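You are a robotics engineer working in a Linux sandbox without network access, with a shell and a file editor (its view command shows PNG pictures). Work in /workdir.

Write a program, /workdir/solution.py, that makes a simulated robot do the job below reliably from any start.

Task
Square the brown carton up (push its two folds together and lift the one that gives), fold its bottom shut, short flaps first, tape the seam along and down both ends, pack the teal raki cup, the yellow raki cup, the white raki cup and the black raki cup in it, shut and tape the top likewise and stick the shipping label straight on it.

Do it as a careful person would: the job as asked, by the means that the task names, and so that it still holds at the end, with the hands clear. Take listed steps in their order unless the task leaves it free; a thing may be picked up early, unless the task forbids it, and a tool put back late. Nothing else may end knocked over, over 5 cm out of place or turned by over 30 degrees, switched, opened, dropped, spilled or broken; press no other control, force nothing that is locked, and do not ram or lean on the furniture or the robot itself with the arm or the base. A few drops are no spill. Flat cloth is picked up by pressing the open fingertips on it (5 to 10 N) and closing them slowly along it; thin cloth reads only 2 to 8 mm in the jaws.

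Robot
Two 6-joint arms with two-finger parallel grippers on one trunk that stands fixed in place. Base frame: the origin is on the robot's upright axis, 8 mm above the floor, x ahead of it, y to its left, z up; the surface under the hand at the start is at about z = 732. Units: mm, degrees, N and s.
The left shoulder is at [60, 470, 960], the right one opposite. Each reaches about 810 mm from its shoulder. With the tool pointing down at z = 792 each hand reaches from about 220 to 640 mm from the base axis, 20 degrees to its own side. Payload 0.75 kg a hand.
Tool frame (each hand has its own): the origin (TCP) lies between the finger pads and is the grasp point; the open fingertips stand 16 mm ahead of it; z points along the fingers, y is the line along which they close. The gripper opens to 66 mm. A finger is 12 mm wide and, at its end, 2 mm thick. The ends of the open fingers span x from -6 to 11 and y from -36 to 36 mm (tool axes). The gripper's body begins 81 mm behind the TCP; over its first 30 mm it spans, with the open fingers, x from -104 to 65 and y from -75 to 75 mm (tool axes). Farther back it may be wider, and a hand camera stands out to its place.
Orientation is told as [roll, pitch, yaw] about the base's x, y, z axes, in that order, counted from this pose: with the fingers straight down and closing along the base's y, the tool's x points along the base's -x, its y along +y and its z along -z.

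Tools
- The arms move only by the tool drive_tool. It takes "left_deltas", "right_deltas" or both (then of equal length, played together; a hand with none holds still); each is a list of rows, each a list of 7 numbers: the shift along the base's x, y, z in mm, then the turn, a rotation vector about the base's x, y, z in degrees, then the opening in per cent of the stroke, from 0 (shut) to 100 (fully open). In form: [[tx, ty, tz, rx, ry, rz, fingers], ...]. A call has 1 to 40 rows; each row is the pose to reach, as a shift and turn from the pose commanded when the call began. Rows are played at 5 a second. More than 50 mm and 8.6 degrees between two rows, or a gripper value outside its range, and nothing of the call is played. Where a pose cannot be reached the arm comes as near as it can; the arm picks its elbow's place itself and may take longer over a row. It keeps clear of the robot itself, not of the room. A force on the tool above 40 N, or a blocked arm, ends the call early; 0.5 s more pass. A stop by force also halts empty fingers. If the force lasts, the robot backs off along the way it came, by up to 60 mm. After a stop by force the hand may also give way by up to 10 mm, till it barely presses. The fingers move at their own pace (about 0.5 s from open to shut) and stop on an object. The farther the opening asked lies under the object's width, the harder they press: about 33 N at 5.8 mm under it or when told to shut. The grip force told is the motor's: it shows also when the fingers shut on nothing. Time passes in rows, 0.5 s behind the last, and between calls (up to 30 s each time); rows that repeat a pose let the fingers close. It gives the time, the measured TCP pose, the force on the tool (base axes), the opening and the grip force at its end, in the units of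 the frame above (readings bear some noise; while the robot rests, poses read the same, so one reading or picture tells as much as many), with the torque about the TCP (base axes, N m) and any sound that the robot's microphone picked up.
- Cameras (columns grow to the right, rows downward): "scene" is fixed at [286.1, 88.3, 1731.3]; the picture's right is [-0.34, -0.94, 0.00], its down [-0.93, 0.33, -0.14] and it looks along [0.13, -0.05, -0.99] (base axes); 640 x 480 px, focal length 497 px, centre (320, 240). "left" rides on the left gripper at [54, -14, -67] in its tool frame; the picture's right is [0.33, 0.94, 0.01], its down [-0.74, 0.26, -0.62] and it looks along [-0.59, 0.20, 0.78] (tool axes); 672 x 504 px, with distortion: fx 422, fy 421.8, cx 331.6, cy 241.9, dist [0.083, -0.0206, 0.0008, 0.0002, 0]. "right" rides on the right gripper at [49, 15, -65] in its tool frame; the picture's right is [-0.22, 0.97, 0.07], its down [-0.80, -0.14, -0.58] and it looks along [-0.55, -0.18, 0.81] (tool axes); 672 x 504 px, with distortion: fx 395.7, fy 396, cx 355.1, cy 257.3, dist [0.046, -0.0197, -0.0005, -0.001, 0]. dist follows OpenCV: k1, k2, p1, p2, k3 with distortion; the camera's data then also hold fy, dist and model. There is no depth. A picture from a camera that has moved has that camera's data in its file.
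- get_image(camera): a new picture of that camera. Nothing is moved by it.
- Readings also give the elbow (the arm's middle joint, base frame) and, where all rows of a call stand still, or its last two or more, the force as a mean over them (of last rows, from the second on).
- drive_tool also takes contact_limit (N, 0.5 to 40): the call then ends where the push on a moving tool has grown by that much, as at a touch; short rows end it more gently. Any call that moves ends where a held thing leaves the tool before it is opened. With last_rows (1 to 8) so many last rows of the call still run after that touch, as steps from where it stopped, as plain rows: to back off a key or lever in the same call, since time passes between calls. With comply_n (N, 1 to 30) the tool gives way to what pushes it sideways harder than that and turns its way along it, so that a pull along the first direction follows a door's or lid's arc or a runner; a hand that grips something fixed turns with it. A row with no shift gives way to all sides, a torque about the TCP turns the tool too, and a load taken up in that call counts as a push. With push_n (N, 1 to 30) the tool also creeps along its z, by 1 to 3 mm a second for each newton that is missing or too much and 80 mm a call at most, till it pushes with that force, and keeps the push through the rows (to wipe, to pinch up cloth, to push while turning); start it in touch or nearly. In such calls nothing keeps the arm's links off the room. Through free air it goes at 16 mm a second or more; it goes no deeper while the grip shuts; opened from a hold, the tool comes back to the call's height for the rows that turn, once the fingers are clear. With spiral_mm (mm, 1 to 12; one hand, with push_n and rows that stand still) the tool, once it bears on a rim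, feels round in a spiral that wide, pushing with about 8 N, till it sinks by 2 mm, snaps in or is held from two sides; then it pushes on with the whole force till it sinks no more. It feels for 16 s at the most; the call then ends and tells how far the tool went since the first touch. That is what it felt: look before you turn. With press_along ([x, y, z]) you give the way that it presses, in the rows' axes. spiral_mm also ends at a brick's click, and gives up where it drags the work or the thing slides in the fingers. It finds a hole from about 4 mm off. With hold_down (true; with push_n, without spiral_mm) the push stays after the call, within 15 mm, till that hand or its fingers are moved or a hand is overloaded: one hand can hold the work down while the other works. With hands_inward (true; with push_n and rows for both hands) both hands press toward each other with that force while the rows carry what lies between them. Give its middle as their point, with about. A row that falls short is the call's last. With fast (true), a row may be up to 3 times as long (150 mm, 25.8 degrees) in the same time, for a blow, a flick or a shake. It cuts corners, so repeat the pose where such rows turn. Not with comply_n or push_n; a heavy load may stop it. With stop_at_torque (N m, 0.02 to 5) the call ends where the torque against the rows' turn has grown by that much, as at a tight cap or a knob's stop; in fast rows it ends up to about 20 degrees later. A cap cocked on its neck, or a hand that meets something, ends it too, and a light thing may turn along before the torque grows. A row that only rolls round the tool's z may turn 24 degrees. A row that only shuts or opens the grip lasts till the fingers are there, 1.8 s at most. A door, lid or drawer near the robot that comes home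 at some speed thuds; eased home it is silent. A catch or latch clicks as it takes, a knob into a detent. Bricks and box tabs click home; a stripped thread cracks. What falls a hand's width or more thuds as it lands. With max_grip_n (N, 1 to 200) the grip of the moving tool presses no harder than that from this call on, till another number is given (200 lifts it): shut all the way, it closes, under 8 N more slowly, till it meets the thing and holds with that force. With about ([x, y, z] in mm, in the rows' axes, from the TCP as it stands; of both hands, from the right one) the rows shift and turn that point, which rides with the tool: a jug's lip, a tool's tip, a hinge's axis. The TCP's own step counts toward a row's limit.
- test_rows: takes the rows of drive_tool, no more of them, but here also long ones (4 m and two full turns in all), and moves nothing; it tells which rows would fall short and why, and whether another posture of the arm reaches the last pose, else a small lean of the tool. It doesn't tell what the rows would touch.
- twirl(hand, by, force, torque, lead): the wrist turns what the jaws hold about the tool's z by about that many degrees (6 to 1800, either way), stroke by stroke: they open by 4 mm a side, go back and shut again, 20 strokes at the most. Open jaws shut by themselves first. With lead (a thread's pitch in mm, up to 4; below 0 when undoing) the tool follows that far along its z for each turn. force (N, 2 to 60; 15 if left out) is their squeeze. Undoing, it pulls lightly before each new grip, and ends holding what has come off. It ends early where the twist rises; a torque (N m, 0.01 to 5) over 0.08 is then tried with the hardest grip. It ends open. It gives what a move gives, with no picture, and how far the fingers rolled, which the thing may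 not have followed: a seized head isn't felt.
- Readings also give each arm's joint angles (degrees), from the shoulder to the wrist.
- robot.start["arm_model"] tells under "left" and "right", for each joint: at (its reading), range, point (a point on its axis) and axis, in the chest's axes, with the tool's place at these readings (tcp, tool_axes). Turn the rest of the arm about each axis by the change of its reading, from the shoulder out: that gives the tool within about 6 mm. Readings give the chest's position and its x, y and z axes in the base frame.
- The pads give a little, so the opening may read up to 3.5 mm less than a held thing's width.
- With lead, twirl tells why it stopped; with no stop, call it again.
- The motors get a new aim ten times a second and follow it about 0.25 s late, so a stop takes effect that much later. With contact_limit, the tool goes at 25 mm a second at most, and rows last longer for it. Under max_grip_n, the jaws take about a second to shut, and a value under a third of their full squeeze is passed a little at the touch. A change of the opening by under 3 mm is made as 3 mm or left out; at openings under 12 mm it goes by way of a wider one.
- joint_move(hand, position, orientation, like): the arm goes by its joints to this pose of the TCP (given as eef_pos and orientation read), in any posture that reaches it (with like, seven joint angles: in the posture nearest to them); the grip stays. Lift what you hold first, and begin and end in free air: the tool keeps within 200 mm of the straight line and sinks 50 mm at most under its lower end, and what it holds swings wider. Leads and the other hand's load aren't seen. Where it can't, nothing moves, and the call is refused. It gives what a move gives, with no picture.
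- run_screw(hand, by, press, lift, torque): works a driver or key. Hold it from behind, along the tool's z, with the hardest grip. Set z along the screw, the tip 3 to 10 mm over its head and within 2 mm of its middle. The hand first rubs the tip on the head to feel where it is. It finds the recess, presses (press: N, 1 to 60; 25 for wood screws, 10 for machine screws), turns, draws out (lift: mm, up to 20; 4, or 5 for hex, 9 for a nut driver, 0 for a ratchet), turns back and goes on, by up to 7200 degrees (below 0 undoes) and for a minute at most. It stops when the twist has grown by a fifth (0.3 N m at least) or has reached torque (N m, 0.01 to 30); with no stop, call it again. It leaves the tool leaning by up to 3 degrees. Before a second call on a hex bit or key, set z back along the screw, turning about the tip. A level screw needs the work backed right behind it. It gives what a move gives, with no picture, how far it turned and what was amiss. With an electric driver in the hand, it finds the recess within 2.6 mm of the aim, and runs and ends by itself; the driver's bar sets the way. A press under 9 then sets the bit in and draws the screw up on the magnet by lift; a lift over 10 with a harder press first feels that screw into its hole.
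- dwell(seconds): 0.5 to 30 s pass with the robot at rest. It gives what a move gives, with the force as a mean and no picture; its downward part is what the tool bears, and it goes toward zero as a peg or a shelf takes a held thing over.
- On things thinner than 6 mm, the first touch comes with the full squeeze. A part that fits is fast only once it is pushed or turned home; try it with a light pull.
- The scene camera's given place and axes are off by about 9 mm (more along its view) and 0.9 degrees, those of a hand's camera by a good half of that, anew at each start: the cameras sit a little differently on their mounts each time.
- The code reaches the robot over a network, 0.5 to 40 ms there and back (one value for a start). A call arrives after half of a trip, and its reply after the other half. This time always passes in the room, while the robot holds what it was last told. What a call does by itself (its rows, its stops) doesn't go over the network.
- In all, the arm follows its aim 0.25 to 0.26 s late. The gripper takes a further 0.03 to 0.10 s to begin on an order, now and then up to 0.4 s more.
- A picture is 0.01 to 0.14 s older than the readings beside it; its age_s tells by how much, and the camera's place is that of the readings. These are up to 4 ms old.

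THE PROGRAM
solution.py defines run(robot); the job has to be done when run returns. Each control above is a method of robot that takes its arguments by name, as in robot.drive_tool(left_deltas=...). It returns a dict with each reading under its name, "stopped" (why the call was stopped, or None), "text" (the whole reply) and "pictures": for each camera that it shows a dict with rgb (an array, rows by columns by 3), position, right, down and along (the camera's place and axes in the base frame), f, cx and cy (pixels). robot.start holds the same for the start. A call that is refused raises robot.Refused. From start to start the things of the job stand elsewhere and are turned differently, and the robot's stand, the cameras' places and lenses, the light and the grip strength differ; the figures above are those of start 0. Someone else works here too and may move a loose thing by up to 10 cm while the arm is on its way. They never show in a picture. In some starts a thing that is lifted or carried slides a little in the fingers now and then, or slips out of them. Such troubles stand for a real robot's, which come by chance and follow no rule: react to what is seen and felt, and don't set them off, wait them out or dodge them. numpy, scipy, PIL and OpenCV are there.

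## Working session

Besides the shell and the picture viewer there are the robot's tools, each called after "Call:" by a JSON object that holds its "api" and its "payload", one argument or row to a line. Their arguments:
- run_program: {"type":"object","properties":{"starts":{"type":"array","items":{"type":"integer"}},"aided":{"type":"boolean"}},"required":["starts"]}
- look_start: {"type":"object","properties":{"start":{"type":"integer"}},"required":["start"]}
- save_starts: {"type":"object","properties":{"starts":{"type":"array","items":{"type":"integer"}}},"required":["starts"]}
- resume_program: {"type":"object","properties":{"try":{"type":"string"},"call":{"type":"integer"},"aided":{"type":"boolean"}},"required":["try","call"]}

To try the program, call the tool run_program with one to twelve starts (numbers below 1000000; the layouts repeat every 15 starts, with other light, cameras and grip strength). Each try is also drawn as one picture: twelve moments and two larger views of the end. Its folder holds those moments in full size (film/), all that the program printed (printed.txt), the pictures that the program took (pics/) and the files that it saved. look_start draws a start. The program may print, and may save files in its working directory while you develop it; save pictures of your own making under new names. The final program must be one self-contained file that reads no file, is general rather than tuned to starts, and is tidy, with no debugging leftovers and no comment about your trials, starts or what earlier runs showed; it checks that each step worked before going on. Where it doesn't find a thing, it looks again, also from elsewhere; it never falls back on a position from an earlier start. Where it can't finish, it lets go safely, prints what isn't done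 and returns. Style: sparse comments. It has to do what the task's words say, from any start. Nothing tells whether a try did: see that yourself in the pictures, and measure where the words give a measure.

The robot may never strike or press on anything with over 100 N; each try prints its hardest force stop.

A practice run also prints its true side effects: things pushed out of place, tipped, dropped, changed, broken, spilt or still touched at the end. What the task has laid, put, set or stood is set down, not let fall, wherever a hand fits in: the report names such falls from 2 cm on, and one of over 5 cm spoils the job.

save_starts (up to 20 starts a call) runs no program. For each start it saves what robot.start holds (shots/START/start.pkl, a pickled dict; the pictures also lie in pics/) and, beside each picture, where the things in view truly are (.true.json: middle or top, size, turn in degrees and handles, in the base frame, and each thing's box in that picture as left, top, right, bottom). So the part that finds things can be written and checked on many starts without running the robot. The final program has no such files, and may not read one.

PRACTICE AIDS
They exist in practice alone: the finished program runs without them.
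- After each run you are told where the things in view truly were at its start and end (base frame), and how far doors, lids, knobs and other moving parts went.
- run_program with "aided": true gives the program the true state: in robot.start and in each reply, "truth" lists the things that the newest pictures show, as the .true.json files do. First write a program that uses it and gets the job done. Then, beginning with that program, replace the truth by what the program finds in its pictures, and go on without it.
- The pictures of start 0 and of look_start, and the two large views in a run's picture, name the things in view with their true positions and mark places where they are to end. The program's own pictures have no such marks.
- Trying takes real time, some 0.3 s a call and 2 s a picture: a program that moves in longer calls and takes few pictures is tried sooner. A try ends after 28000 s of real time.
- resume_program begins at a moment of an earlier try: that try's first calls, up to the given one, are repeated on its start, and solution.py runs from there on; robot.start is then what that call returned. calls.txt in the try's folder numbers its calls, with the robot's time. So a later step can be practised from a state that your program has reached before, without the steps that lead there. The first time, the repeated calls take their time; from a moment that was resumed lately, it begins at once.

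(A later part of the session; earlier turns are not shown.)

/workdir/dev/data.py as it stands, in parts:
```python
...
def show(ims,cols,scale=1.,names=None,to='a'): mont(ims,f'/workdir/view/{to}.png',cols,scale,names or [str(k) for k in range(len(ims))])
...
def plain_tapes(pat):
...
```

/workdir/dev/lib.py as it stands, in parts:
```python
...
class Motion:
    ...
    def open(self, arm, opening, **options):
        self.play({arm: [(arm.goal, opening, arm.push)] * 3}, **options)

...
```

View /workdir/view/t131a.png

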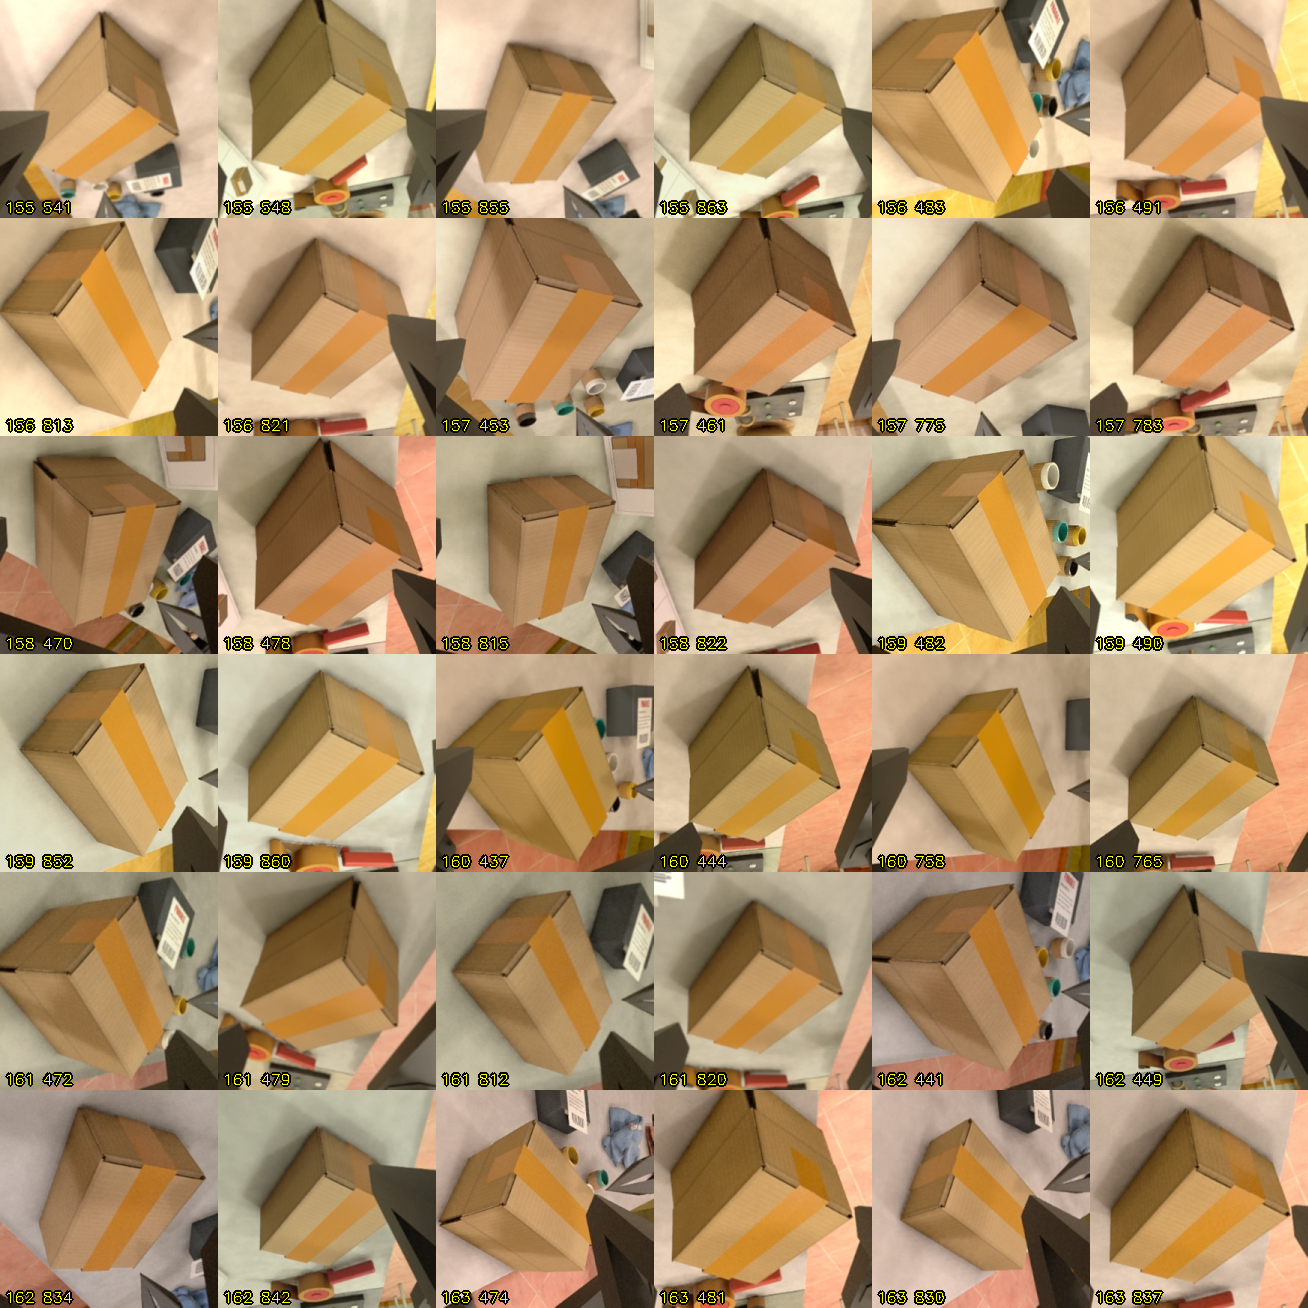

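```bash
cd /workdir; ./p <<'E'
ims,names=plain_tapes('131_*')
show(ims[36:],5,.75,names[36:])
E
cp view/a.png view/t131b.png; ls -d */131_start166* ; D=$(ls -d */131_start166*); ls $D; wc -l $D/calls.txt; ls $D/pics | wc -l; ls $D/film
```

```text
runs/131_start166
calls.txt
film
film.png
pics
printed.txt
solution.py
950 runs/131_start166/calls.txt
402
00_0s.png
01_50s.png
02_98s.png
03_166s.png
04_299s.png
05_469s.png
06_646s.png
07_896s.png
08_1103s.png
09_1359s.png
10_1588s.png
11_1927s.png
```

View /workdir/view/t131b.png

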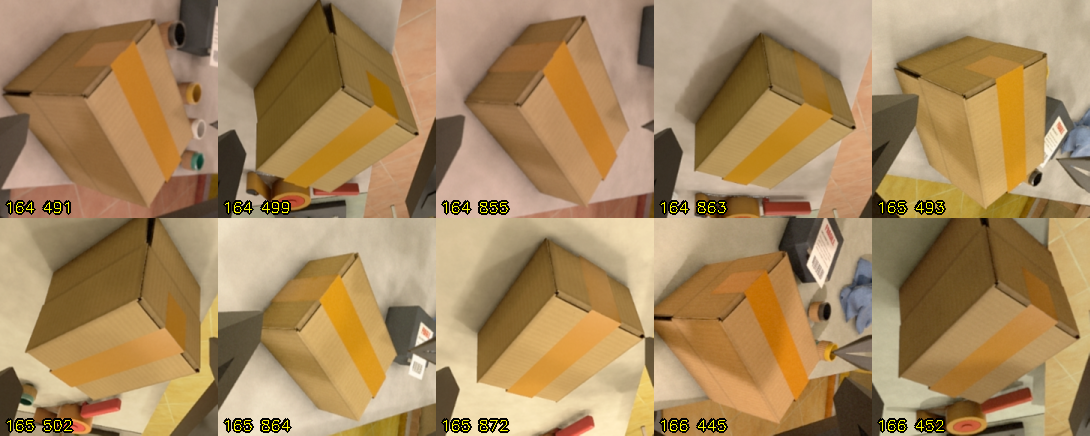

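```bash
cd /workdir; D=runs/131_start166; sed -n 60,175p $D/calls.txt | cut -c1-60 | paste - - - | column -t -s$'\t' | cut -c1-170; ls $D/pics | grep png | sed -n 1,50p | tr '\n' ' '; python - <<'E'
from PIL import Image
D='/workdir/runs/131_start166/film/'
import os
fs=sorted(os.listdir(D))
ims=[Image.open(D+f) for f in (fs[0],fs[3],fs[4],fs[5])]
print(ims[0].size)
w,h=ims[0].size
o=Image.new('RGB',(2*w,2*h))
for i,m in enumerate(ims): o.paste(m,((i%2)*w,(i//2)*h))
o.save('/workdir/view/f166.png')
E
```

```text
000_left.png 000_right.png 000_scene.png 009_left.png 012_left.png 017_left.png 022_left.png 029_right.png 033_right.png 037_right.png 041_right.png 046_right.png 053_left.png 058_left.png 064_left.png 069_left.png 073_left.png 079_left.png 083_left.png 088_left.png 092_left.png 098_right.png 1000_right.png 1004_right.png 1008_right.png 1011_right.png 102_right.png 107_right.png 110_right.png 115_right.png 119_right.png 124_right.png 130_right.png 136_right.png 145_right.png 159_right.png 178_left.png 181_left.png 185_right.png 190_right.png 194_left.png 196_right.png 239_left.png 243_left.png 247_right.png 251_right.png 258_left.png 270_left.png 274_left.png 279_right.png (640, 400)bash: column: command not found
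```

View /workdir/view/f166.png

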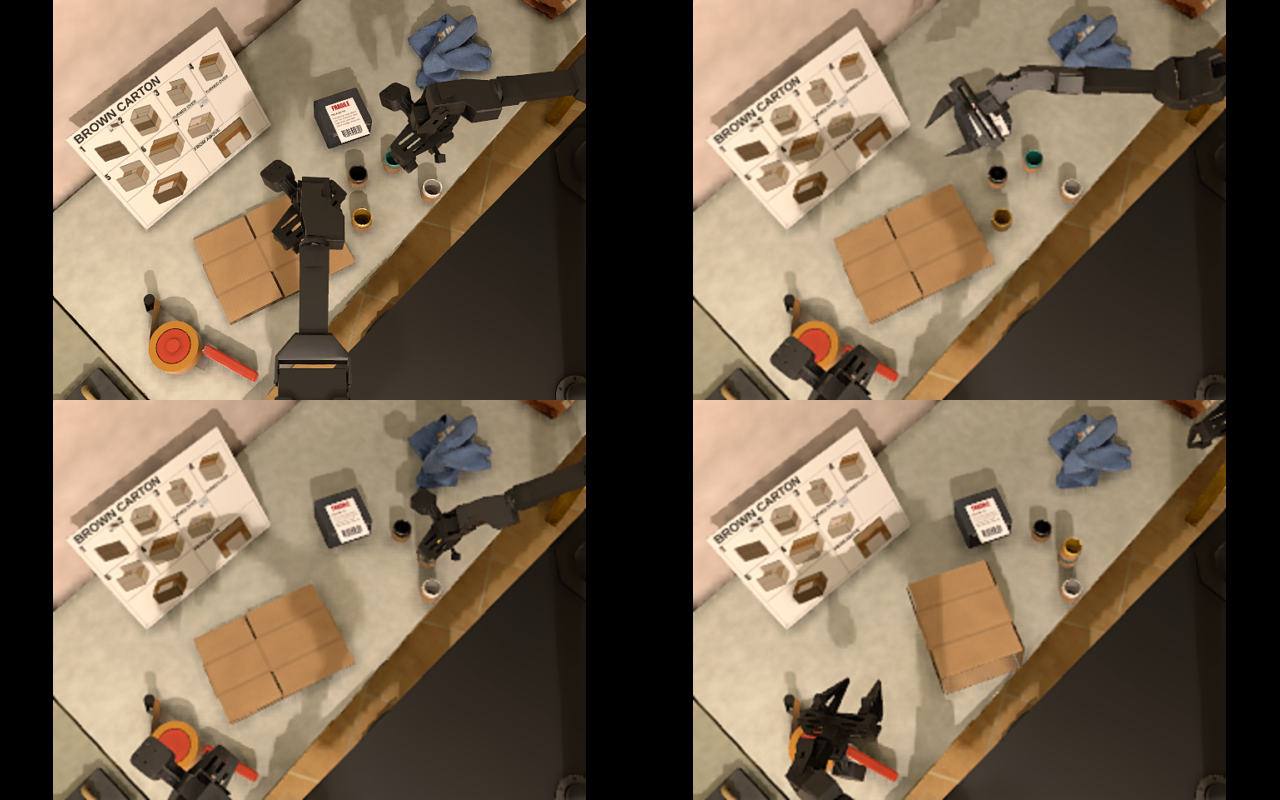

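```bash
cd /workdir; D=runs/131_start166; sed -n 134,176p $D/calls.txt | cut -c1-110; cat src/25_motion.py
```

```text
134 292.4 s drive_tool
135 293.9 s drive_tool
136 295.3 s drive_tool
137 296.6 s drive_tool
138 298.6 s drive_tool
139 301.9 s drive_tool
140 305.6 s drive_tool
141 307.0 s drive_tool
142 308.5 s drive_tool
143 312.6 s drive_tool
144 314.4 s drive_tool
145 317.5 s drive_tool
146 318.5 s dwell
147 318.5 s get_image
148 321.7 s drive_tool
149 322.7 s dwell
150 322.7 s get_image
151 325.4 s drive_tool
152 326.4 s dwell
153 327.4 s dwell
154 327.4 s get_image
155 330.8 s drive_tool
156 331.8 s dwell
157 332.8 s dwell
158 332.9 s get_image
159 341.0 s drive_tool
160 344.4 s drive_tool
161 345.4 s dwell
162 345.4 s get_image
163 346.4 s dwell
164 346.4 s get_image
165 348.6 s drive_tool
166 350.9 s drive_tool
167 351.9 s drive_tool
168 352.6 s drive_tool
169 353.9 s drive_tool
170 354.8 s drive_tool
171 355.5 s drive_tool
172 358.0 s drive_tool
173 358.9 s drive_tool
174 360.4 s drive_tool
175 361.7 s drive_tool
176 363.0 s drive_tool
# ------------------------------------------------------------------ motion

def shape_gap(a, b):
    (middles, radii), (others, other_radii) = a, b
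    gaps = [(norm(others - middles[..., k, None, :]) - other_radii).min(-1) - radius for k, radius in enumerate(radii)]
    return np.min(gaps, 0)


def route(start, end, detours, weights, clearance, wanted):
    """The shortest way by some of the detours that keeps the wanted clearance, but near its ends."""
    nodes = np.vstack([start, end, detours])
    first, last = clearance(nodes[:2]) - 2

    def free(q):
        near_ends = np.minimum(first + 0.1 * norm((q - start) * weights), last + 0.1 * norm((q - end) * weights))
        return clearance(q) >= np.minimum(wanted, near_ends)

    nodes = nodes[free(nodes) | (np.arange(len(nodes)) < 2)]
    lengths = norm((nodes[:, None] - nodes) * weights) + 10
    checked = set()
    for _ in range(1500):
        before = dijkstra(lengths, indices=1, return_predecessors=True)[1]
        if before[0] < 0:
            break
        way = [0]
        while way[-1] != 1:
            way.append(before[way[-1]])
        for a, b in set(zip(way, way[1:])) - checked:
            if not free(np.linspace(nodes[a], nodes[b], int(lengths[a, b] / 12) + 3)[1:-1]).all():
                lengths[a, b] = lengths[b, a] = 0
                break
            checked.add((a, b))
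        else:
            return nodes[way]
    return None


class Motion:
    """Moves the arms through a room that is known as named lists of boxes."""

    def __init__(self, robot):
        self.robot = robot
        self.left, self.right = self.arms = [Arm(name, robot.start) for name in ("left", "right")]
        self.room = {"trunk": [box(np.eye(4), [-400, -650, 780], [200, 650, 840]),
                               box(np.eye(4), [-400, -650, 600], [110, 650, 780])]}
        self.heard = ""
        self.random = np.random.default_rng(0)

    def take(self, reply):
        self.heard += " ".join(line for line in reply["text"].split("\n") if line.startswith("heard"))
        for arm in self.arms:
            arm.read(reply)
        return reply

    def other(self, arm):
        return self.right if arm is self.left else self.left

    def obstacles(self, ignore=()):
        return [b for name, boxes in self.room.items() if name not in ignore for b in boxes]

    def clearance(self, arm, q, opening, ignore=()):
        shape, other = arm.shape(q, opening), self.other(arm)
        gap = (gap_to(self.obstacles(ignore), shape[0]) - shape[1]).min(-1)
        return gap if "arm" in ignore else np.minimum(gap, shape_gap(shape, other.shape(other.goal, other.opening)))

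    def rate(self, arm, poses, opening, ignore=(), rolls=(0, 180)):
        """How easily the hand passes through the poses (below 0: not), and its joint angles at the first."""
        poses = np.reshape(poses, (-1, 4, 4))
        dense = np.concatenate([poses[:1]] + [between(A, B, int(distance(A, B) / 15) + 1)
                                              for A, B in zip(poses, poses[1:])])
        rated = []
        for roll, bent in itertools.product(rolls, (1, -1)):
            q = arm.ik(dense @ turn(2, roll), bent)
            ease = min(arm.margin(q).min(), 45 - np.abs(np.diff(q, axis=0)).max(initial=0), 15)
            if ease > -2:
                # The shapes are generous, so a slight overlap will do where nothing else does.
                gap = self.clearance(arm, q, arm.width if arm.held else opening, ignore).min()
                ease = min(ease, max(gap, gap / 3.5))
            rated.append((ease - roll / 60 - 0.01 * np.abs(q[0] - arm.goal).max(), ease, q[0]))
        return max(rated, key=lambda r: r[0])[1:]

    def choose(self, arm, options, opening, ignore=(), rolls=(0, 180)):
        """Of {key: poses}, the easiest one's key and first joint angles; earlier ones and near ones go first."""
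        rated = []
        for rank, (key, poses) in enumerate(options.items()):
            ease, q = self.rate(arm, poses, opening, ignore, rolls)
            if ease > -2:
                rated.append((ease - 4 * rank / len(options) - 0.01 * np.abs(q - arm.goal).max(), key, q))
        if not rated:
            raise Failed(f"the {arm.name} hand has no room to work")
        return max(rated, key=lambda r: r[0])[1:]

    def play(self, paths, **options):
        """Plays rows of (joint angles, opening, push) on one arm or on both."""
        self.heard = ""
        state = {arm: (arm.aim, arm.goal, arm.sense, arm.opening, arm.push) for arm in paths}
        rows = []
        for k in range(max(len(path) for path in paths.values())):
            before, state = state, {}
            for arm, path in paths.items():
                q, opening, push = path[min(k, len(path) - 1)]
                sense = np.clip(before[arm][2] + (q - before[arm][1]) / 0.08, -1, 1)
                state[arm] = (arm.command(q, sense, push), q, sense, opening, push)
            parts = int(max(distance(before[arm][0], state[arm][0]) for arm in paths) / 33) + 1
            aims = {arm: between(before[arm][0], state[arm][0], parts) for arm in paths}
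            rows += [{arm: (aims[arm][i],) + state[arm][1:] for arm in paths} for i in range(parts)]
        for first in range(0, len(rows), 40):
            batch = rows[first:first + 40]
            deltas = {arm.name + "_deltas": [
                np.r_[difference(arm.aim, row[arm][0]), np.clip(row[arm][3] / STROKE * 100, 0, 100)].tolist()
                for row in batch] for arm in paths}
            reply = self.take(self.robot.drive_tool(**deltas, **options))
            for arm in paths:
                arm.aim, arm.goal, arm.sense, arm.opening, arm.push = batch[-1][arm]
            short = [arm for arm in paths if arm.name + " hand out of reach" in reply["text"]]
            for arm in short:
                arm.anchored = False
            if reply["stopped"] or any(distance(arm.pose, arm.target) > 20 for arm in short):
                for arm in self.arms if reply["stopped"] else paths:
                    arm.halt()
                raise Failed(reply["stopped"]) if reply["stopped"] else FellShort("a hand fell short")

    def move(self, *legs, step=25, **options):
        """Moves the hands along their legs together, by up to step mm a row."""
        paths = {leg.arm: [] for leg in legs}
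        here = {leg.arm: leg.arm.target for leg in legs}
        for k in range(len(legs[0].poses)):
            count = int(max(distance(here[leg.arm], leg.poses[k]) for leg in legs) / step) + 1
            for arm, poses, opening, pushes in legs:
                angles = arm.ik(between(here[arm], poses[k], count))
                if arm.margin(angles).min() < min(-2, arm.margin(arm.goal) - 1):
                    raise Failed(f"the {arm.name} hand cannot reach {origin(poses[k]).round()}")
                paths[arm] += [(q, opening, pushes[k]) for q in angles]
                here[arm] = poses[k]
        self.play(paths, **options)

    def open(self, arm, opening, **options):
        self.play({arm: [(arm.goal, opening, arm.push)] * 3}, **options)

    def grasp(self, arm, what, least, most, force=200):
        self.open(arm, 0, max_grip_n=force)
        self.robot.log('grasp', what, arm.name, arm.width)  # DEV
        if not least <= arm.width <= most:
            raise Failed(f"the {arm.name} hand missed the {what}")

    def back_off(self, arm):
        """Lets go of a flap and draws the hand back from whatever it touches."""
        if self.clearance(arm, arm.goal, arm.width) < 20:
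            self.move(arm.to(arm.pose), step=10)
            if not arm.held and arm.width > arm.opening + 1:
                self.open(arm, min(arm.width + 35, STROKE))
            ways = [arm.target @ shift(0, 0, -70), shift(0, 0, 30) @ arm.target @ shift(0, 0, -40), shift(0, 0, 60) @ arm.target]
            self.move(arm.to(max(ways, key=lambda pose: min(arm.margin(arm.ik(pose)), 1))), step=8)

    def way(self, arm, end, opening):
        """Joint angles that lead clear of everything from where the arm is to end."""
        detours = [arm.ik(shift(0, 0, up) @ arm.fk(q) @ shift(0, 0, -back), np.sign(q[4]))
                   for q in (arm.goal, end) for up in (0, 40, 100, 180) for back in (0, 40, 100)]
        mixed = arm.goal + (end - arm.goal) * self.random.uniform(0, 1, (150, 6))
        mixed += self.random.normal([-5, -15, -5, 0, 0, 0], [15, 15, 15, 15, 20, 15], mixed.shape)
        detours = np.vstack([detours, mixed])
        for wanted in (30, 15, 5):
            found = route(arm.goal, end, detours[arm.margin(detours) > 2], vec(9, 9, 7, 3, 4, 2),
                          lambda q: self.clearance(arm, q, max(opening, arm.width)), wanted)
            if found is not None:
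                return found
        raise Failed(f"the {arm.name} hand finds no free way")

    def go(self, arm, end, opening=None, step=7, tries=3):
        """Takes the arm to these joint angles by a free way."""
        opening = arm.opening if opening is None else opening
        nodes = self.way(arm, end, opening)
        angles = []
        for a, b in zip(nodes, nodes[1:]):
            q = np.linspace(a, b, int(np.abs(b - a).max() / step) + 2)[1:]
            if a[4] * b[4] < 0:
                # A straight wrist cannot tell roll from twist, so both rest while it passes through.
                q = np.linspace(a, b, 2 * len(q) + 1)[1:]
                moving = np.cumsum(np.r_[np.abs(q[:-1, 4]) > 10, True])
                q[:, 3::2] = a[3::2] + np.outer(moving / moving[-1], (b - a)[3::2])
                q = q[np.abs(q[:, 4]) > 2]
            angles += list(q)
        try:
            self.play({arm: [(q, opening, np.zeros(6)) for q in angles]})
        except FellShort:
            if tries == 1:
                raise
            arm.goal = np.r_[arm.q[:4], np.copysign(14, end[4]) if abs(arm.q[4]) < 10 else arm.q[4], arm.q[5]]
            self.anchor(arm)
            return self.go(arm, end, opening, step, tries - 1)
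        if not arm.anchored or np.abs(arm.q - end).max() > 8:
            self.anchor(arm)

    def reach(self, arm, options, opening, touching=(), rolls=(0, 180), step=7):
        """Goes to where a list of poses begins, or the easiest of {key: poses}, ready to follow it."""
        key, q = self.choose(arm, options if isinstance(options, dict) else {0: options}, opening, touching, rolls)
        self.go(arm, q, opening, step=step)
        return key

    def anchor(self, arm):
        """Rows count from the commanded pose, so make that a known one."""
        aim = arm.command(arm.goal, arm.sense, arm.push)
        angles = Rotation.from_matrix(aim[:3, :3] @ np.diag([-1, 1, -1])).as_euler("xyz", degrees=True)
        try:
            self.take(self.robot.joint_move(hand=arm.name, position=origin(aim).tolist(),
                                            orientation=angles.tolist(), like=np.insert(arm.goal, 2, 0).tolist()))
            arm.aim, arm.anchored = aim, True
        except self.robot.Refused:
            arm.aim = arm.command(arm.q, arm.sense, arm.push)
        if np.abs(arm.q - arm.goal).max() > 20:
            arm.halt()
            raise Failed(f"the {arm.name} arm did not get to its place")

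    def face(self, arm, target, offset, opening=STROKE):
        """Turns the hand's camera on the target from about that offset."""
        for spread in (70, 80, 100, 130):
            stray = np.vstack([np.zeros(3), self.random.normal(0, 25, (20, 3)), self.random.normal(0, spread, (60, 3))])
            cameras = np.array([frame(target + eye, -eye, vec(0.3, 0.2, 1)) for eye in offset + stray])
            poses = cameras[:, None] @ turn(2, np.arange(0, 360, 20)) @ turn(0, -10) @ inv(arm.mount)
            q = np.array([arm.ik(poses, bent) for bent in (1, -1)])
            cost = (norm((q - arm.goal) * [1, 1, 1, 0.5, 0.5, 0.4]) * 0.3 + norm(stray)[:, None])[arm.margin(q) > 6]
            q = q[arm.margin(q) > 6]
            free = self.clearance(arm, q, opening) > 20
            if free.any():
                return self.go(arm, q[free][cost[free].argmin()], opening)
        raise Failed(f"the {arm.name} hand cannot look at {np.round(target)}")

    def settle(self, arm):
        for _ in range(4):
            before = arm.told
            self.take(self.robot.dwell(seconds=0.5))
            if distance(before, arm.told) < 0.6:
                return

    def picture(self, arm):
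        self.settle(arm)
        return View(self.robot.get_image(camera=arm.name)["pictures"][arm.name], arm, self.other(arm))

    def look(self, arm, target, offset, opening=STROKE):
        self.face(arm, target, offset, opening)
        return self.picture(arm)
```

```bash
cd /workdir; sed -n 111,215p src/50_things.py; cat src/45_vision.py
```

```text
    return carton, agreement(views, backdrop, carton)


def find_flat_carton(views, backdrop, z, z_spread):
    guess = Carton.lying(place(430, 210, z, -90), FLAT)
    carton, fit = fit_carton(views, backdrop, [guess], (12, 12, z_spread, 8, 0), 240)
    middle = carton.pose @ turn(0, -90)
    bases = middle @ turn(2, vec(0, 180)) @ turn(0, 90) @ inv(Carton.lying(np.eye(4), FLAT).pose)
    return bases[contrast(views, SLOTS, bases).argmax()], fit


def sharpened(views, outline, pose, spread=(1.5, 1.5, 0, 1.5)):
    values = climb(lambda v: contrast(views, outline, pose @ place(*v.T)), np.zeros(4), vec(*spread), 10)
    return pose @ place(*values)


def colour_at(views, points):
    seen = np.vstack([view.sample(points[None], view.tones)[view.sample(points[None], view.clear) > 0]
                      for view in views])
    return np.median(seen, 0) + 0.01 if len(seen) else np.full(3, np.nan)


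def taped(views, carton):
    """Whether tape, redder or shinier than card, shows all along the top seam and down both ends."""
    seam = seam_of(carton)
    faces = [(seam @ shift((LENGTH / 2 + CARD) * end, 0, 0) @ turn(1, 90 * end), end * vec(10, 20, 30)) for end in (-1, 1)]
    for face, places in faces + [(seam, range(-85, 86, 17))]:
        view = max(views, key=lambda view: unit(origin(view.pose) - origin(face)) @ face[:3, 2])
        for s in places:
            tape, card = [colour_at([view], at(face, grid(s + np.r_[-3:4], y, [0]).reshape(-1, 3)))
                          for y in (np.r_[-14:15], np.r_[-50:-34, 34:50])]
            r, g, _ = tape / card
            sheen = 0.04 if dazzled([view], max(tape[0], card[0])) else 0.6
            STATE.setdefault('red', []).append(round(100 * r ** 1.5 / g) if r > 0 else 0)  # DEV
            if r ** 1.5 < 1.05 * g and np.abs(np.log(tape / card)).max() < sheen:
                return False
    return True


def find_gun(views, points):
    """The gun's pose, on its plate or upside down, and how well it shows; its handle has to show red."""
    found = []
    for side, outline, height in ((shift(0, 0, GUN_LIES), GUN_OUTLINE, 51), (GUN_UPSET, GUN_PLATE, 58)):
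        outline = [at(side, line) for line in outline]
        pose, fit = best_place(views, outline, points + height * Z, np.arange(-180, 180, 2.0))
        pose = sharpened(views, outline, pose @ shift(0, 0, -height), (1.5, 1.5, 0, 0.7)) @ side
        r, g, b = colour_at(views, at(pose, stroke((-50, 0, 0), (50, 0, 0))))
        found.append((pose, fit * (r > 1.5 * g or dazzled(views, min(r, 1)) and r > 1.4 * b)))
    return max(found, key=lambda f: f[1])


def gun_grip(x, z, pitch):
    """A hand on the gun's handle, in the gun's frame."""
    return shift(x, 0, z) @ turn(1, 90 + pitch) @ turn(2, 180)


def find_grip(own, others, hand):
    """How the gun has slid and swung in the hand, from that hand's view and others of its plate."""
    def score(values):
        poses = hand @ inv(shift(0, values[:, 3], 0) @ gun_grip(*values.T[:3]))
        return contrast([own], GUN_IN_HAND, poses) + 2 * contrast(others, GUN_PLATE, poses, 2)

    for view in (own, *others):
        view.unmask()
    tries = grid(np.arange(20, 61, 1.5), np.arange(-9, 10, 1.5), np.arange(22, 66, 1.0), [-3, 0]).reshape(-1, 4)
    scores = np.concatenate([score(part) for part in np.array_split(tries, 30)])
    best = climb(score, tries[scores.argmax()], vec(1, 1, 1, 1))
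    return shift(0, best[3], 0) @ gun_grip(*best[:3]), score(best[None])[0]


def find_label(views, points):
    pose, fit = best_place(views, LABEL_OUTLINE, points, np.arange(-90, 90, 3.0))
    return sharpened(views, LABEL_OUTLINE, pose), fit


def label_pinch(s, aside, h, pitch, askew):
    """A hand on the label's end, in the label's frame."""
    return pointing(vec(s, aside, h), 0, pitch, 90) @ shift(TIP) @ turn(1, askew) @ shift(-TIP)


def find_pinch(view, hand):
    """How far the label has slid along and aside and turned in the hand, and how well it shows."""
    def poses(values):
        s, aside, askew, droop = values.T
        return hand @ inv(label_pinch(s - 43, aside, 0, -droop, askew))

    def score(values, reach):
        margin = at(poses(values), LABEL_MARGIN)
        return contrast([view], LABEL_OUTLINE, poses(values), reach) - view.sample(margin, brown).mean(-1)

    view.unmask()
    brown = np.float32(view.tones[..., 0] > 1.3 * view.tones[..., 2])
    tries = grid(np.arange(-12, 7, 3), np.arange(-12, 13, 3), np.arange(-40, 41, 2), [16]).reshape(-1, 4)
    best = climb(lambda values: score(values, 1.2), tries[score(tries, 3).argmax()], vec(1.5, 1.5, 1.5, 3))
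    return best[:3], score(best[None], 1.2)[0]


def cup_name(colour):
    r, g, b = colour
    if g > 1.35 * r + 0.03:
        return "teal"
    if r > 1.7 * b + 0.08:
        return "yellow"
    return "white" if g > 0.45 else "black"

# ------------------------------------------------------------------ vision

CORNERS = grid([-1, 1], [-1, 1], [-1, 1]).reshape(-1, 3)


def corners(boxes):
    return [at(pose, CORNERS * half) for pose, half in boxes]


def ring(x, y, z, radius):
    angles = np.arange(0, 361, 10)
    return vec(x + radius * cos(angles), y + radius * sin(angles), z)


def stroke(*points):
    return np.vstack([np.linspace(a, b, int(norm(np.subtract(b, a)) / 4) + 2) for a, b in zip(points, points[1:])])


def rectangle(x0, y0, x1, y1, z):
    return stroke((x0, y0, z), (x1, y0, z), (x1, y1, z), (x0, y1, z), (x0, y0, z))


def edges(outline):
    """The middles and directions of the short pieces that make up a list of lines."""
    a, b = np.vstack([line[:-1] for line in outline]), np.vstack([line[1:] for line in outline])
    long = norm(b - a) > 0.1
    return (a + b)[long] / 2, unit(b - a)[long]


def climb(score, start, spread, rounds=16, count=50):
    """The values near start that score best; score rates many rows of values at once."""
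    random = np.random.default_rng(0)
    best, scatter = np.zeros(len(start)), np.eye(len(start))
    for _ in range(rounds):
        tries = random.multivariate_normal(best, scatter, count)
        good = tries[np.argsort(score(start + tries * spread))[-count // 5:]]
        scatter = 0.5 * scatter + 0.5 * (good - best).T @ (good - best) / len(good)
        best = good.mean(0)
    return start + best * spread


def edge_map(views, points):
    """Edges that the views agree on in a level grid of points, as complex numbers of twice their angle."""
    total, count = 0, 0.7
    for view in views:
        seen = ndimage.binary_erosion(view.sample(points, view.clear) > 0, iterations=2)
        picture = view.sample(points, cv2.GaussianBlur(np.sqrt(view.tones), (0, 0), 1))
        slope = (cv2.Sobel(picture, -1, 0, 1) + 1j * cv2.Sobel(picture, -1, 1, 0)) ** 2
        slope = slope.mean(-1)
        total, count = total + seen * slope / (np.abs(slope) + 0.04), count + seen
    return total / count


def search(views, outline, points, yaws):
    """How well the outline fits at each of a level grid of points, and at which of the yaws."""
    found = edge_map(views, points)
    cell = points[1, 0, 0] - points[0, 0, 0]
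    middles, directions = edges(outline)
    reach = int(norm(middles[:, :2]).max() / cell) + 3
    best, best_yaw = -1, 0
    for yaw in yaws:
        where, d = np.round(at(turn(2, yaw), middles) / cell).astype(int) + reach, along(turn(2, yaw), directions)
        stamp = np.zeros((2 * reach + 1,) * 2, complex)
        np.add.at(stamp, (where[:, 0], where[:, 1]), (d[:, 1] + 1j * d[:, 0]) ** 2 / len(d))
        fit = ndimage.gaussian_filter(fftconvolve(found, stamp[::-1, ::-1], "same").real, 0.6)
        best, best_yaw = np.maximum(best, fit), np.where(fit > best, yaw, best_yaw)
    return best, best_yaw


def best_place(views, outline, points, yaws):
    fit, yaw = search(views, outline, points, yaws)
    k = np.unravel_index(fit.argmax(), fit.shape)
    return place(*points[k], yaw[k]), fit[k]


def contrast(views, outline, poses, reach=0.8):
    """How sharply the pictures change across a level outline at each of the poses."""
    middles, directions = edges(outline)
    sides = [at(poses, middles + side * np.cross(directions, Z)) for side in (-reach, reach)]
    total = 0
    for view in views:
        inner, outer = [np.sqrt(view.sample(side, view.tones)) for side in sides]
        total += (np.tanh(3 * norm(inner - outer)) * view.sample(sides[0], view.clear)).mean(-1)
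    return total / len(views)


def cover(views, weights, solids):
    """The sum of each view's weights under the outline of convex solids, for many tries of them at once."""
    total = np.zeros(len(solids[0]))
    for view, weight in zip(views, weights):
        scale = len(weight) / len(view.rgb)
        drawn = [np.int32(((view.project(solid) + 0.5) * scale - 0.5) * 16) for solid in solids]
        for k in range(len(total)):
            mask = np.zeros(weight.shape, np.uint8)
            for solid in drawn:
                cv2.fillConvexPoly(mask, cv2.convexHull(solid[k]), 1, shift=4)
            total[k] += cv2.mean(weight, mask)[0] * cv2.countNonZero(mask) / scale ** 2
    return total
```

```bash
cd /workdir; sed -n 216,275p src/50_things.py; cat dev/data.py | head -120; cat dev/tmove.py
```

```text
def find_cup(views, points, name, taken):
    """The foot of the upright cup of that colour, outside the boxes that are taken, and how well it shows."""
    fit, _ = search(views, CUP_OUTLINE, points + (CUP_HEIGHT - 1) * Z, [0])
    fit[gap_to(taken, points + 25 * Z) < 10] = 0
    peaks = np.argwhere((fit == ndimage.maximum_filter(fit, 21)) & (fit > 0.15))
    for k in sorted(map(tuple, peaks), key=lambda k: -fit[k])[:6]:
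        foot = sharpened(views, CUP_OUTLINE, shift(points[k]), (1, 1, 0, 0))
        if cup_name(colour_at(views, at(foot, ring(0, 0, CUP_HEIGHT, 19.8)))) == name:
            return foot, fit[k]
    return None, 0


def cup_likeness(views, poses, reach):
    """How sharply the views show a cup's edges, and its brown sleeve between them, at each of the poses."""
    z, radius, end = np.repeat(CUP_RINGS, 24, 0).T
    out = vec(cos(15 * np.arange(len(z))), sin(15 * np.arange(len(z))), 0)
    points, tangents = at(poses, radius[:, None] * out + z[:, None] * Z), along(poses, np.cross(Z, out))
    sleeve = at(poses, 24 * out + (17 + 0.35 * z[:, None]) * Z)
    total, count = 0, 20
    for view in views:
        eye = unit(origin(view.pose) - points)
        side, face = (along(poses, out) * eye).sum(-1) > 0, end * (poses[:, None, :3, 2] * eye).sum(-1) > 0.5
        seen = (side | face) * view.sample(points, view.clear)
        shades = cv2.GaussianBlur(np.log(view.tones + 0.08), (0, 0), 0.7 * reach)
        a, b = [view.sample(points + step * unit(np.cross(tangents, eye)), shades) for step in (-reach, reach)]
        not_brown = view.sample(sleeve, np.float32(view.tones[..., 0] < 1.5 * view.tones[..., 2]))
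        total, count = total + (seen * (np.tanh(1.5 * norm(a - b)) - 0.5 * side * not_brown)).sum(-1), count + seen.sum(-1)
    return total / count


def tumbled(x, y, z, yaw, tilt):
    """A cup over a point of the table, its mouth tilted from up toward the yaw."""
    return place(x, y, z + CUP_RADIUS, yaw) @ turn(1, tilt) @ shift(0, 0, -CUP_HEIGHT / 2)


def tilt_of(cup):
    return 90 - 90 * round(cup[2, 2])


def find_fallen_cup(views, points):
    """The pose of a cup that lies or stands, either way up, at one of the points, and how well it shows."""
    turns = [(yaw, 90) for yaw in range(0, 360, 12)] + [(0, 0), (0, 180)]
    tries = [np.c_[points, np.tile(angles, (len(points), 1))] for angles in turns]
    fits = [cup_likeness(views, tumbled(*values.T), 2.5) for values in tries]
    best = np.array([climb(lambda v: cup_likeness(views, tumbled(*v.T), 1.2), tries[k][fits[k].argmax()], vec(2, 2, 0.5, 4, 1), 10)
                     for k in np.argsort(np.max(fits, 1))[-6:]])
    fits = cup_likeness(views, tumbled(*best.T), 1.2)
    STATE['fits'] = np.c_[best, 100 * fits]  # DEV
    x, y, _, yaw, tilt = best[fits.argmax()]
    return tumbled(x, y, points[0, 2], yaw, 90 * round(tilt / 90)), fits.max()


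def brown_spot(views, backdrop, points, weights):
    """The point of a weighted grid that the views agree most to be brown, and how much they do."""
    seen = [view.sample(points, brownness(view, backdrop)) for view in views]
    brown = weights * ndimage.gaussian_filter(np.sum(seen, 0) / (np.abs(seen).sum(0) + 0.5), 2)
    return points[np.unravel_index(brown.argmax(), brown.shape)], brown.max()
import sys,time,glob; sys.path.insert(0,'/workdir/dev')
from lib import *
from mont import mont
import lib; sys.modules['__main__'].Arm=Arm
def data(s):
    arms,V,P,e,T=pickle.load(open(f'/workdir/dev/ck/cal{s}.pkl','rb'))
    for f in sorted(glob.glob(f'/workdir/shots/{s}/pics/*.true.json')):
        for t in json.load(open(f))['things']: T.setdefault(t['name'].replace('brown carton ',''),t)
    for v in V: v.develop()
    return arms,V,P,e,T
def truez(T): return truth_box(T)[0][2,3]
def show(ims,cols,scale=1.,names=None,to='a'): mont(ims,f'/workdir/view/{to}.png',cols,scale,names or [str(k) for k in range(len(ims))])
class FakeRobot:
    start=pickle.load(open('/workdir/shots/7/start.pkl','rb')); Refused=KeyboardInterrupt; truth={}
    def log(s,*a): print(*a)
def state(run,call=None,cls=None):
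    "the job as it was after that call, without a robot"
    run=glob.glob(f'/workdir/runs/{run}')[0]; calls=sorted(int(f[:-4]) for f in os.listdir(run+'/st')); call=calls[-1] if call is None else max(c for c in calls if c<=call)
    job,arms,c,extra,n,truth=pickle.load(open(f'{run}/st/{call}.pkl','rb')); r=FakeRobot(); r.truth=truth
    m=(cls or getattr(lib,'Job',Bench))(r); m.__dict__.update(job); m.carton=c and Carton(**c); lib.STATE.clear(); lib.STATE.update(extra); m.dir=run
    for a,d in zip(m.arms,arms): a.__dict__.update(d)
    upgrade(m)
    return m
def views(m,lo=0,hi=9999): return [loadview(f,{a.name:a for a in m.arms}) for f in sorted(glob.glob(m.dir+'/my/*[lr].png'),key=lambda f:int(os.path.basename(f).split('_')[0])) if lo<=int(os.path.basename(f).split('_')[0])<=hi]
def unwrap(m,V,s=2.6):
    "top with both end walls folded out, each from its best view"
    S=seam_of(m.carton); out=[]
    for T,ra in((S@shift(-98.5,0,0)@turn(1,-90),(-90,0)),(S,(-112,112)),(S@shift(98.5,0,0)@turn(1,90),(0,90))):
        mid=at(T,[np.mean(ra),0,0]); v=max(V,key=lambda v:unit(origin(v.pose)-mid)@T[:3,2]); out+=[rect(v,T,ra,(-45,45),s,gam=.8)]; out+=[out[-1][:,:4]*0]
    return np.hstack(out)
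def tapes(pat):
    rows=[]
    for run in sorted(glob.glob('/workdir/runs/'+pat)):
        for c in [int(l.split()[0][1:]) for l in open(run+'/out.txt') if ' red ' in l]:
            m=state(os.path.basename(run),c-1); V=views(m,c-20,c)[-4:]
            m.carton,fit=fit_carton(V,m.backdrop(),m.guesses,(15,15,0,6,5)); rows.append((run.split('start')[1],c,V,m))
    return rows
def crop_brown(im,size=190):
    f=cv2.GaussianBlur(im,(0,0),2).astype(float); w=(f[...,2]>1.5*f[...,0]).astype(float); h,k=im.shape[:2]
    yy,xx=np.mgrid[:h,:k]; c=np.array([170,k/2])
    for _ in range(3): g=w*np.exp(-((yy-c[0])**2+(xx-c[1])**2)/2/60**2)*np.exp(-((yy-170)**2+(xx-k/2)**2)/2/60**2); c=np.array([(g*yy).sum(),(g*xx).sum()])/g.sum()
    return cv2.getRectSubPix(im,(size,size),(c[1],c[0]))
def plain_tapes(pat):
    "side views after each taping of tidy runs, and the last look at the label"
    ims=[];names=[]
    for run in sorted(glob.glob('/workdir/runs/'+pat)):
        F=sorted((int(os.path.basename(f).split('_')[0]),f) for f in glob.glob(run+'/pics/*t.png')); s=''.join(f[-7] for _,f in F).replace('e','l').replace('g','r')
        for i in range(5,len(F)-3):
            if s[i-5:i+4]=='rrlrrllrr' and F[i][0]-F[i-1][0]>20:
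                for k in(1,3): ims.append(np.uint8(255*(crop_brown(cv2.imread(F[i+k][1]),290)/255)**.75)); names.append(f"{run.split('start')[1]} {F[i+k][0]}")
    return ims,names
# dry: a thing is moved by 50..100 mm while the arm is on its way. usage: tmove.py what layouts n
from sim import *
import copy
what=sys.argv[1]; N=int(sys.argv[3]); lib.retried=lambda m,e:0
def snapshot(s,last):
    f=f'/tmp/snap_{s}_{last}.pkl'; m=dry_layout(s); m.tight=-99
    if last=='survey': return m
    if not os.path.exists(f):
        whole(m.robot,m,'square',last); pickle.dump(({k:v for k,v in vars(m).items() if k not in('robot','left','right','arms','carton','guesses')},[vars(a) for a in m.arms],vars(m.carton)),open(f,'wb'))
    j,A,c=pickle.load(open(f,'rb')); vars(m).update(j); m.put_carton(Carton(**c))
    for a,d in zip(m.arms,A): vars(a).update(d)
    return m
Dry.choose=Job.choose
tot=bad=0
for s in eval(sys.argv[2]):
    rng=np.random.default_rng(s)
    for k in range(N):
        last={'cup':'turn','cup0':'survey','gun0':'survey','gun':'shut','label':'tape2'}.get(what) or ['survey','square','shut','tape','turn','black','shut2','tape2'][k%8]
        m=snapshot(s,last); name=CUPS[k%4] if what.startswith('cup') else what.strip('0')
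        for _ in range(99):
            a,d=rng.uniform(0,360),rng.uniform(50,100); D=shift(d*cos(a),d*sin(a),0)
            P=np.vstack([at(D@p,grid([-1,0,1],[-1,0,1],[0]).reshape(-1,3)*h) for p,h in m.room[name]]); P[:,2]=np.minimum(P[:,2],m.table+25)
            if gap_to(m.obstacles(('table',name)),P).min()>8 and (name=='label' or (m.spare(P,(),(name,))>0).mean()>.9): break
        else: continue
        if name=='carton': m.put_carton(m.carton.but(pose=D@m.carton.pose))
        else: m.put(name,D@m.things[name])
        where=origin(m.carton.pose if name=='carton' else m.things[name])[:2].round(); tot+=1; gaps={n:round(gap_to(b,P).min()) for n,b in m.room.items() if n not in(name,'table') and gap_to(b,P).min()<70}
        i=SHORT.index(last)+1; step=(m.pack,name) if what=='cup' else steps(m)[i][1:]
        try:
            try: step[0](*step[1:])
            except Failed: m.let_go(); m.take_stock(); step[0](*step[1:])
        except Failed as e:
            bad+=1; print(s,k,last,name,where,gaps,e,[f.name for f in traceback.extract_tb(e.__traceback__)][1:5],flush=True)
print(what,bad,'of',tot)
```

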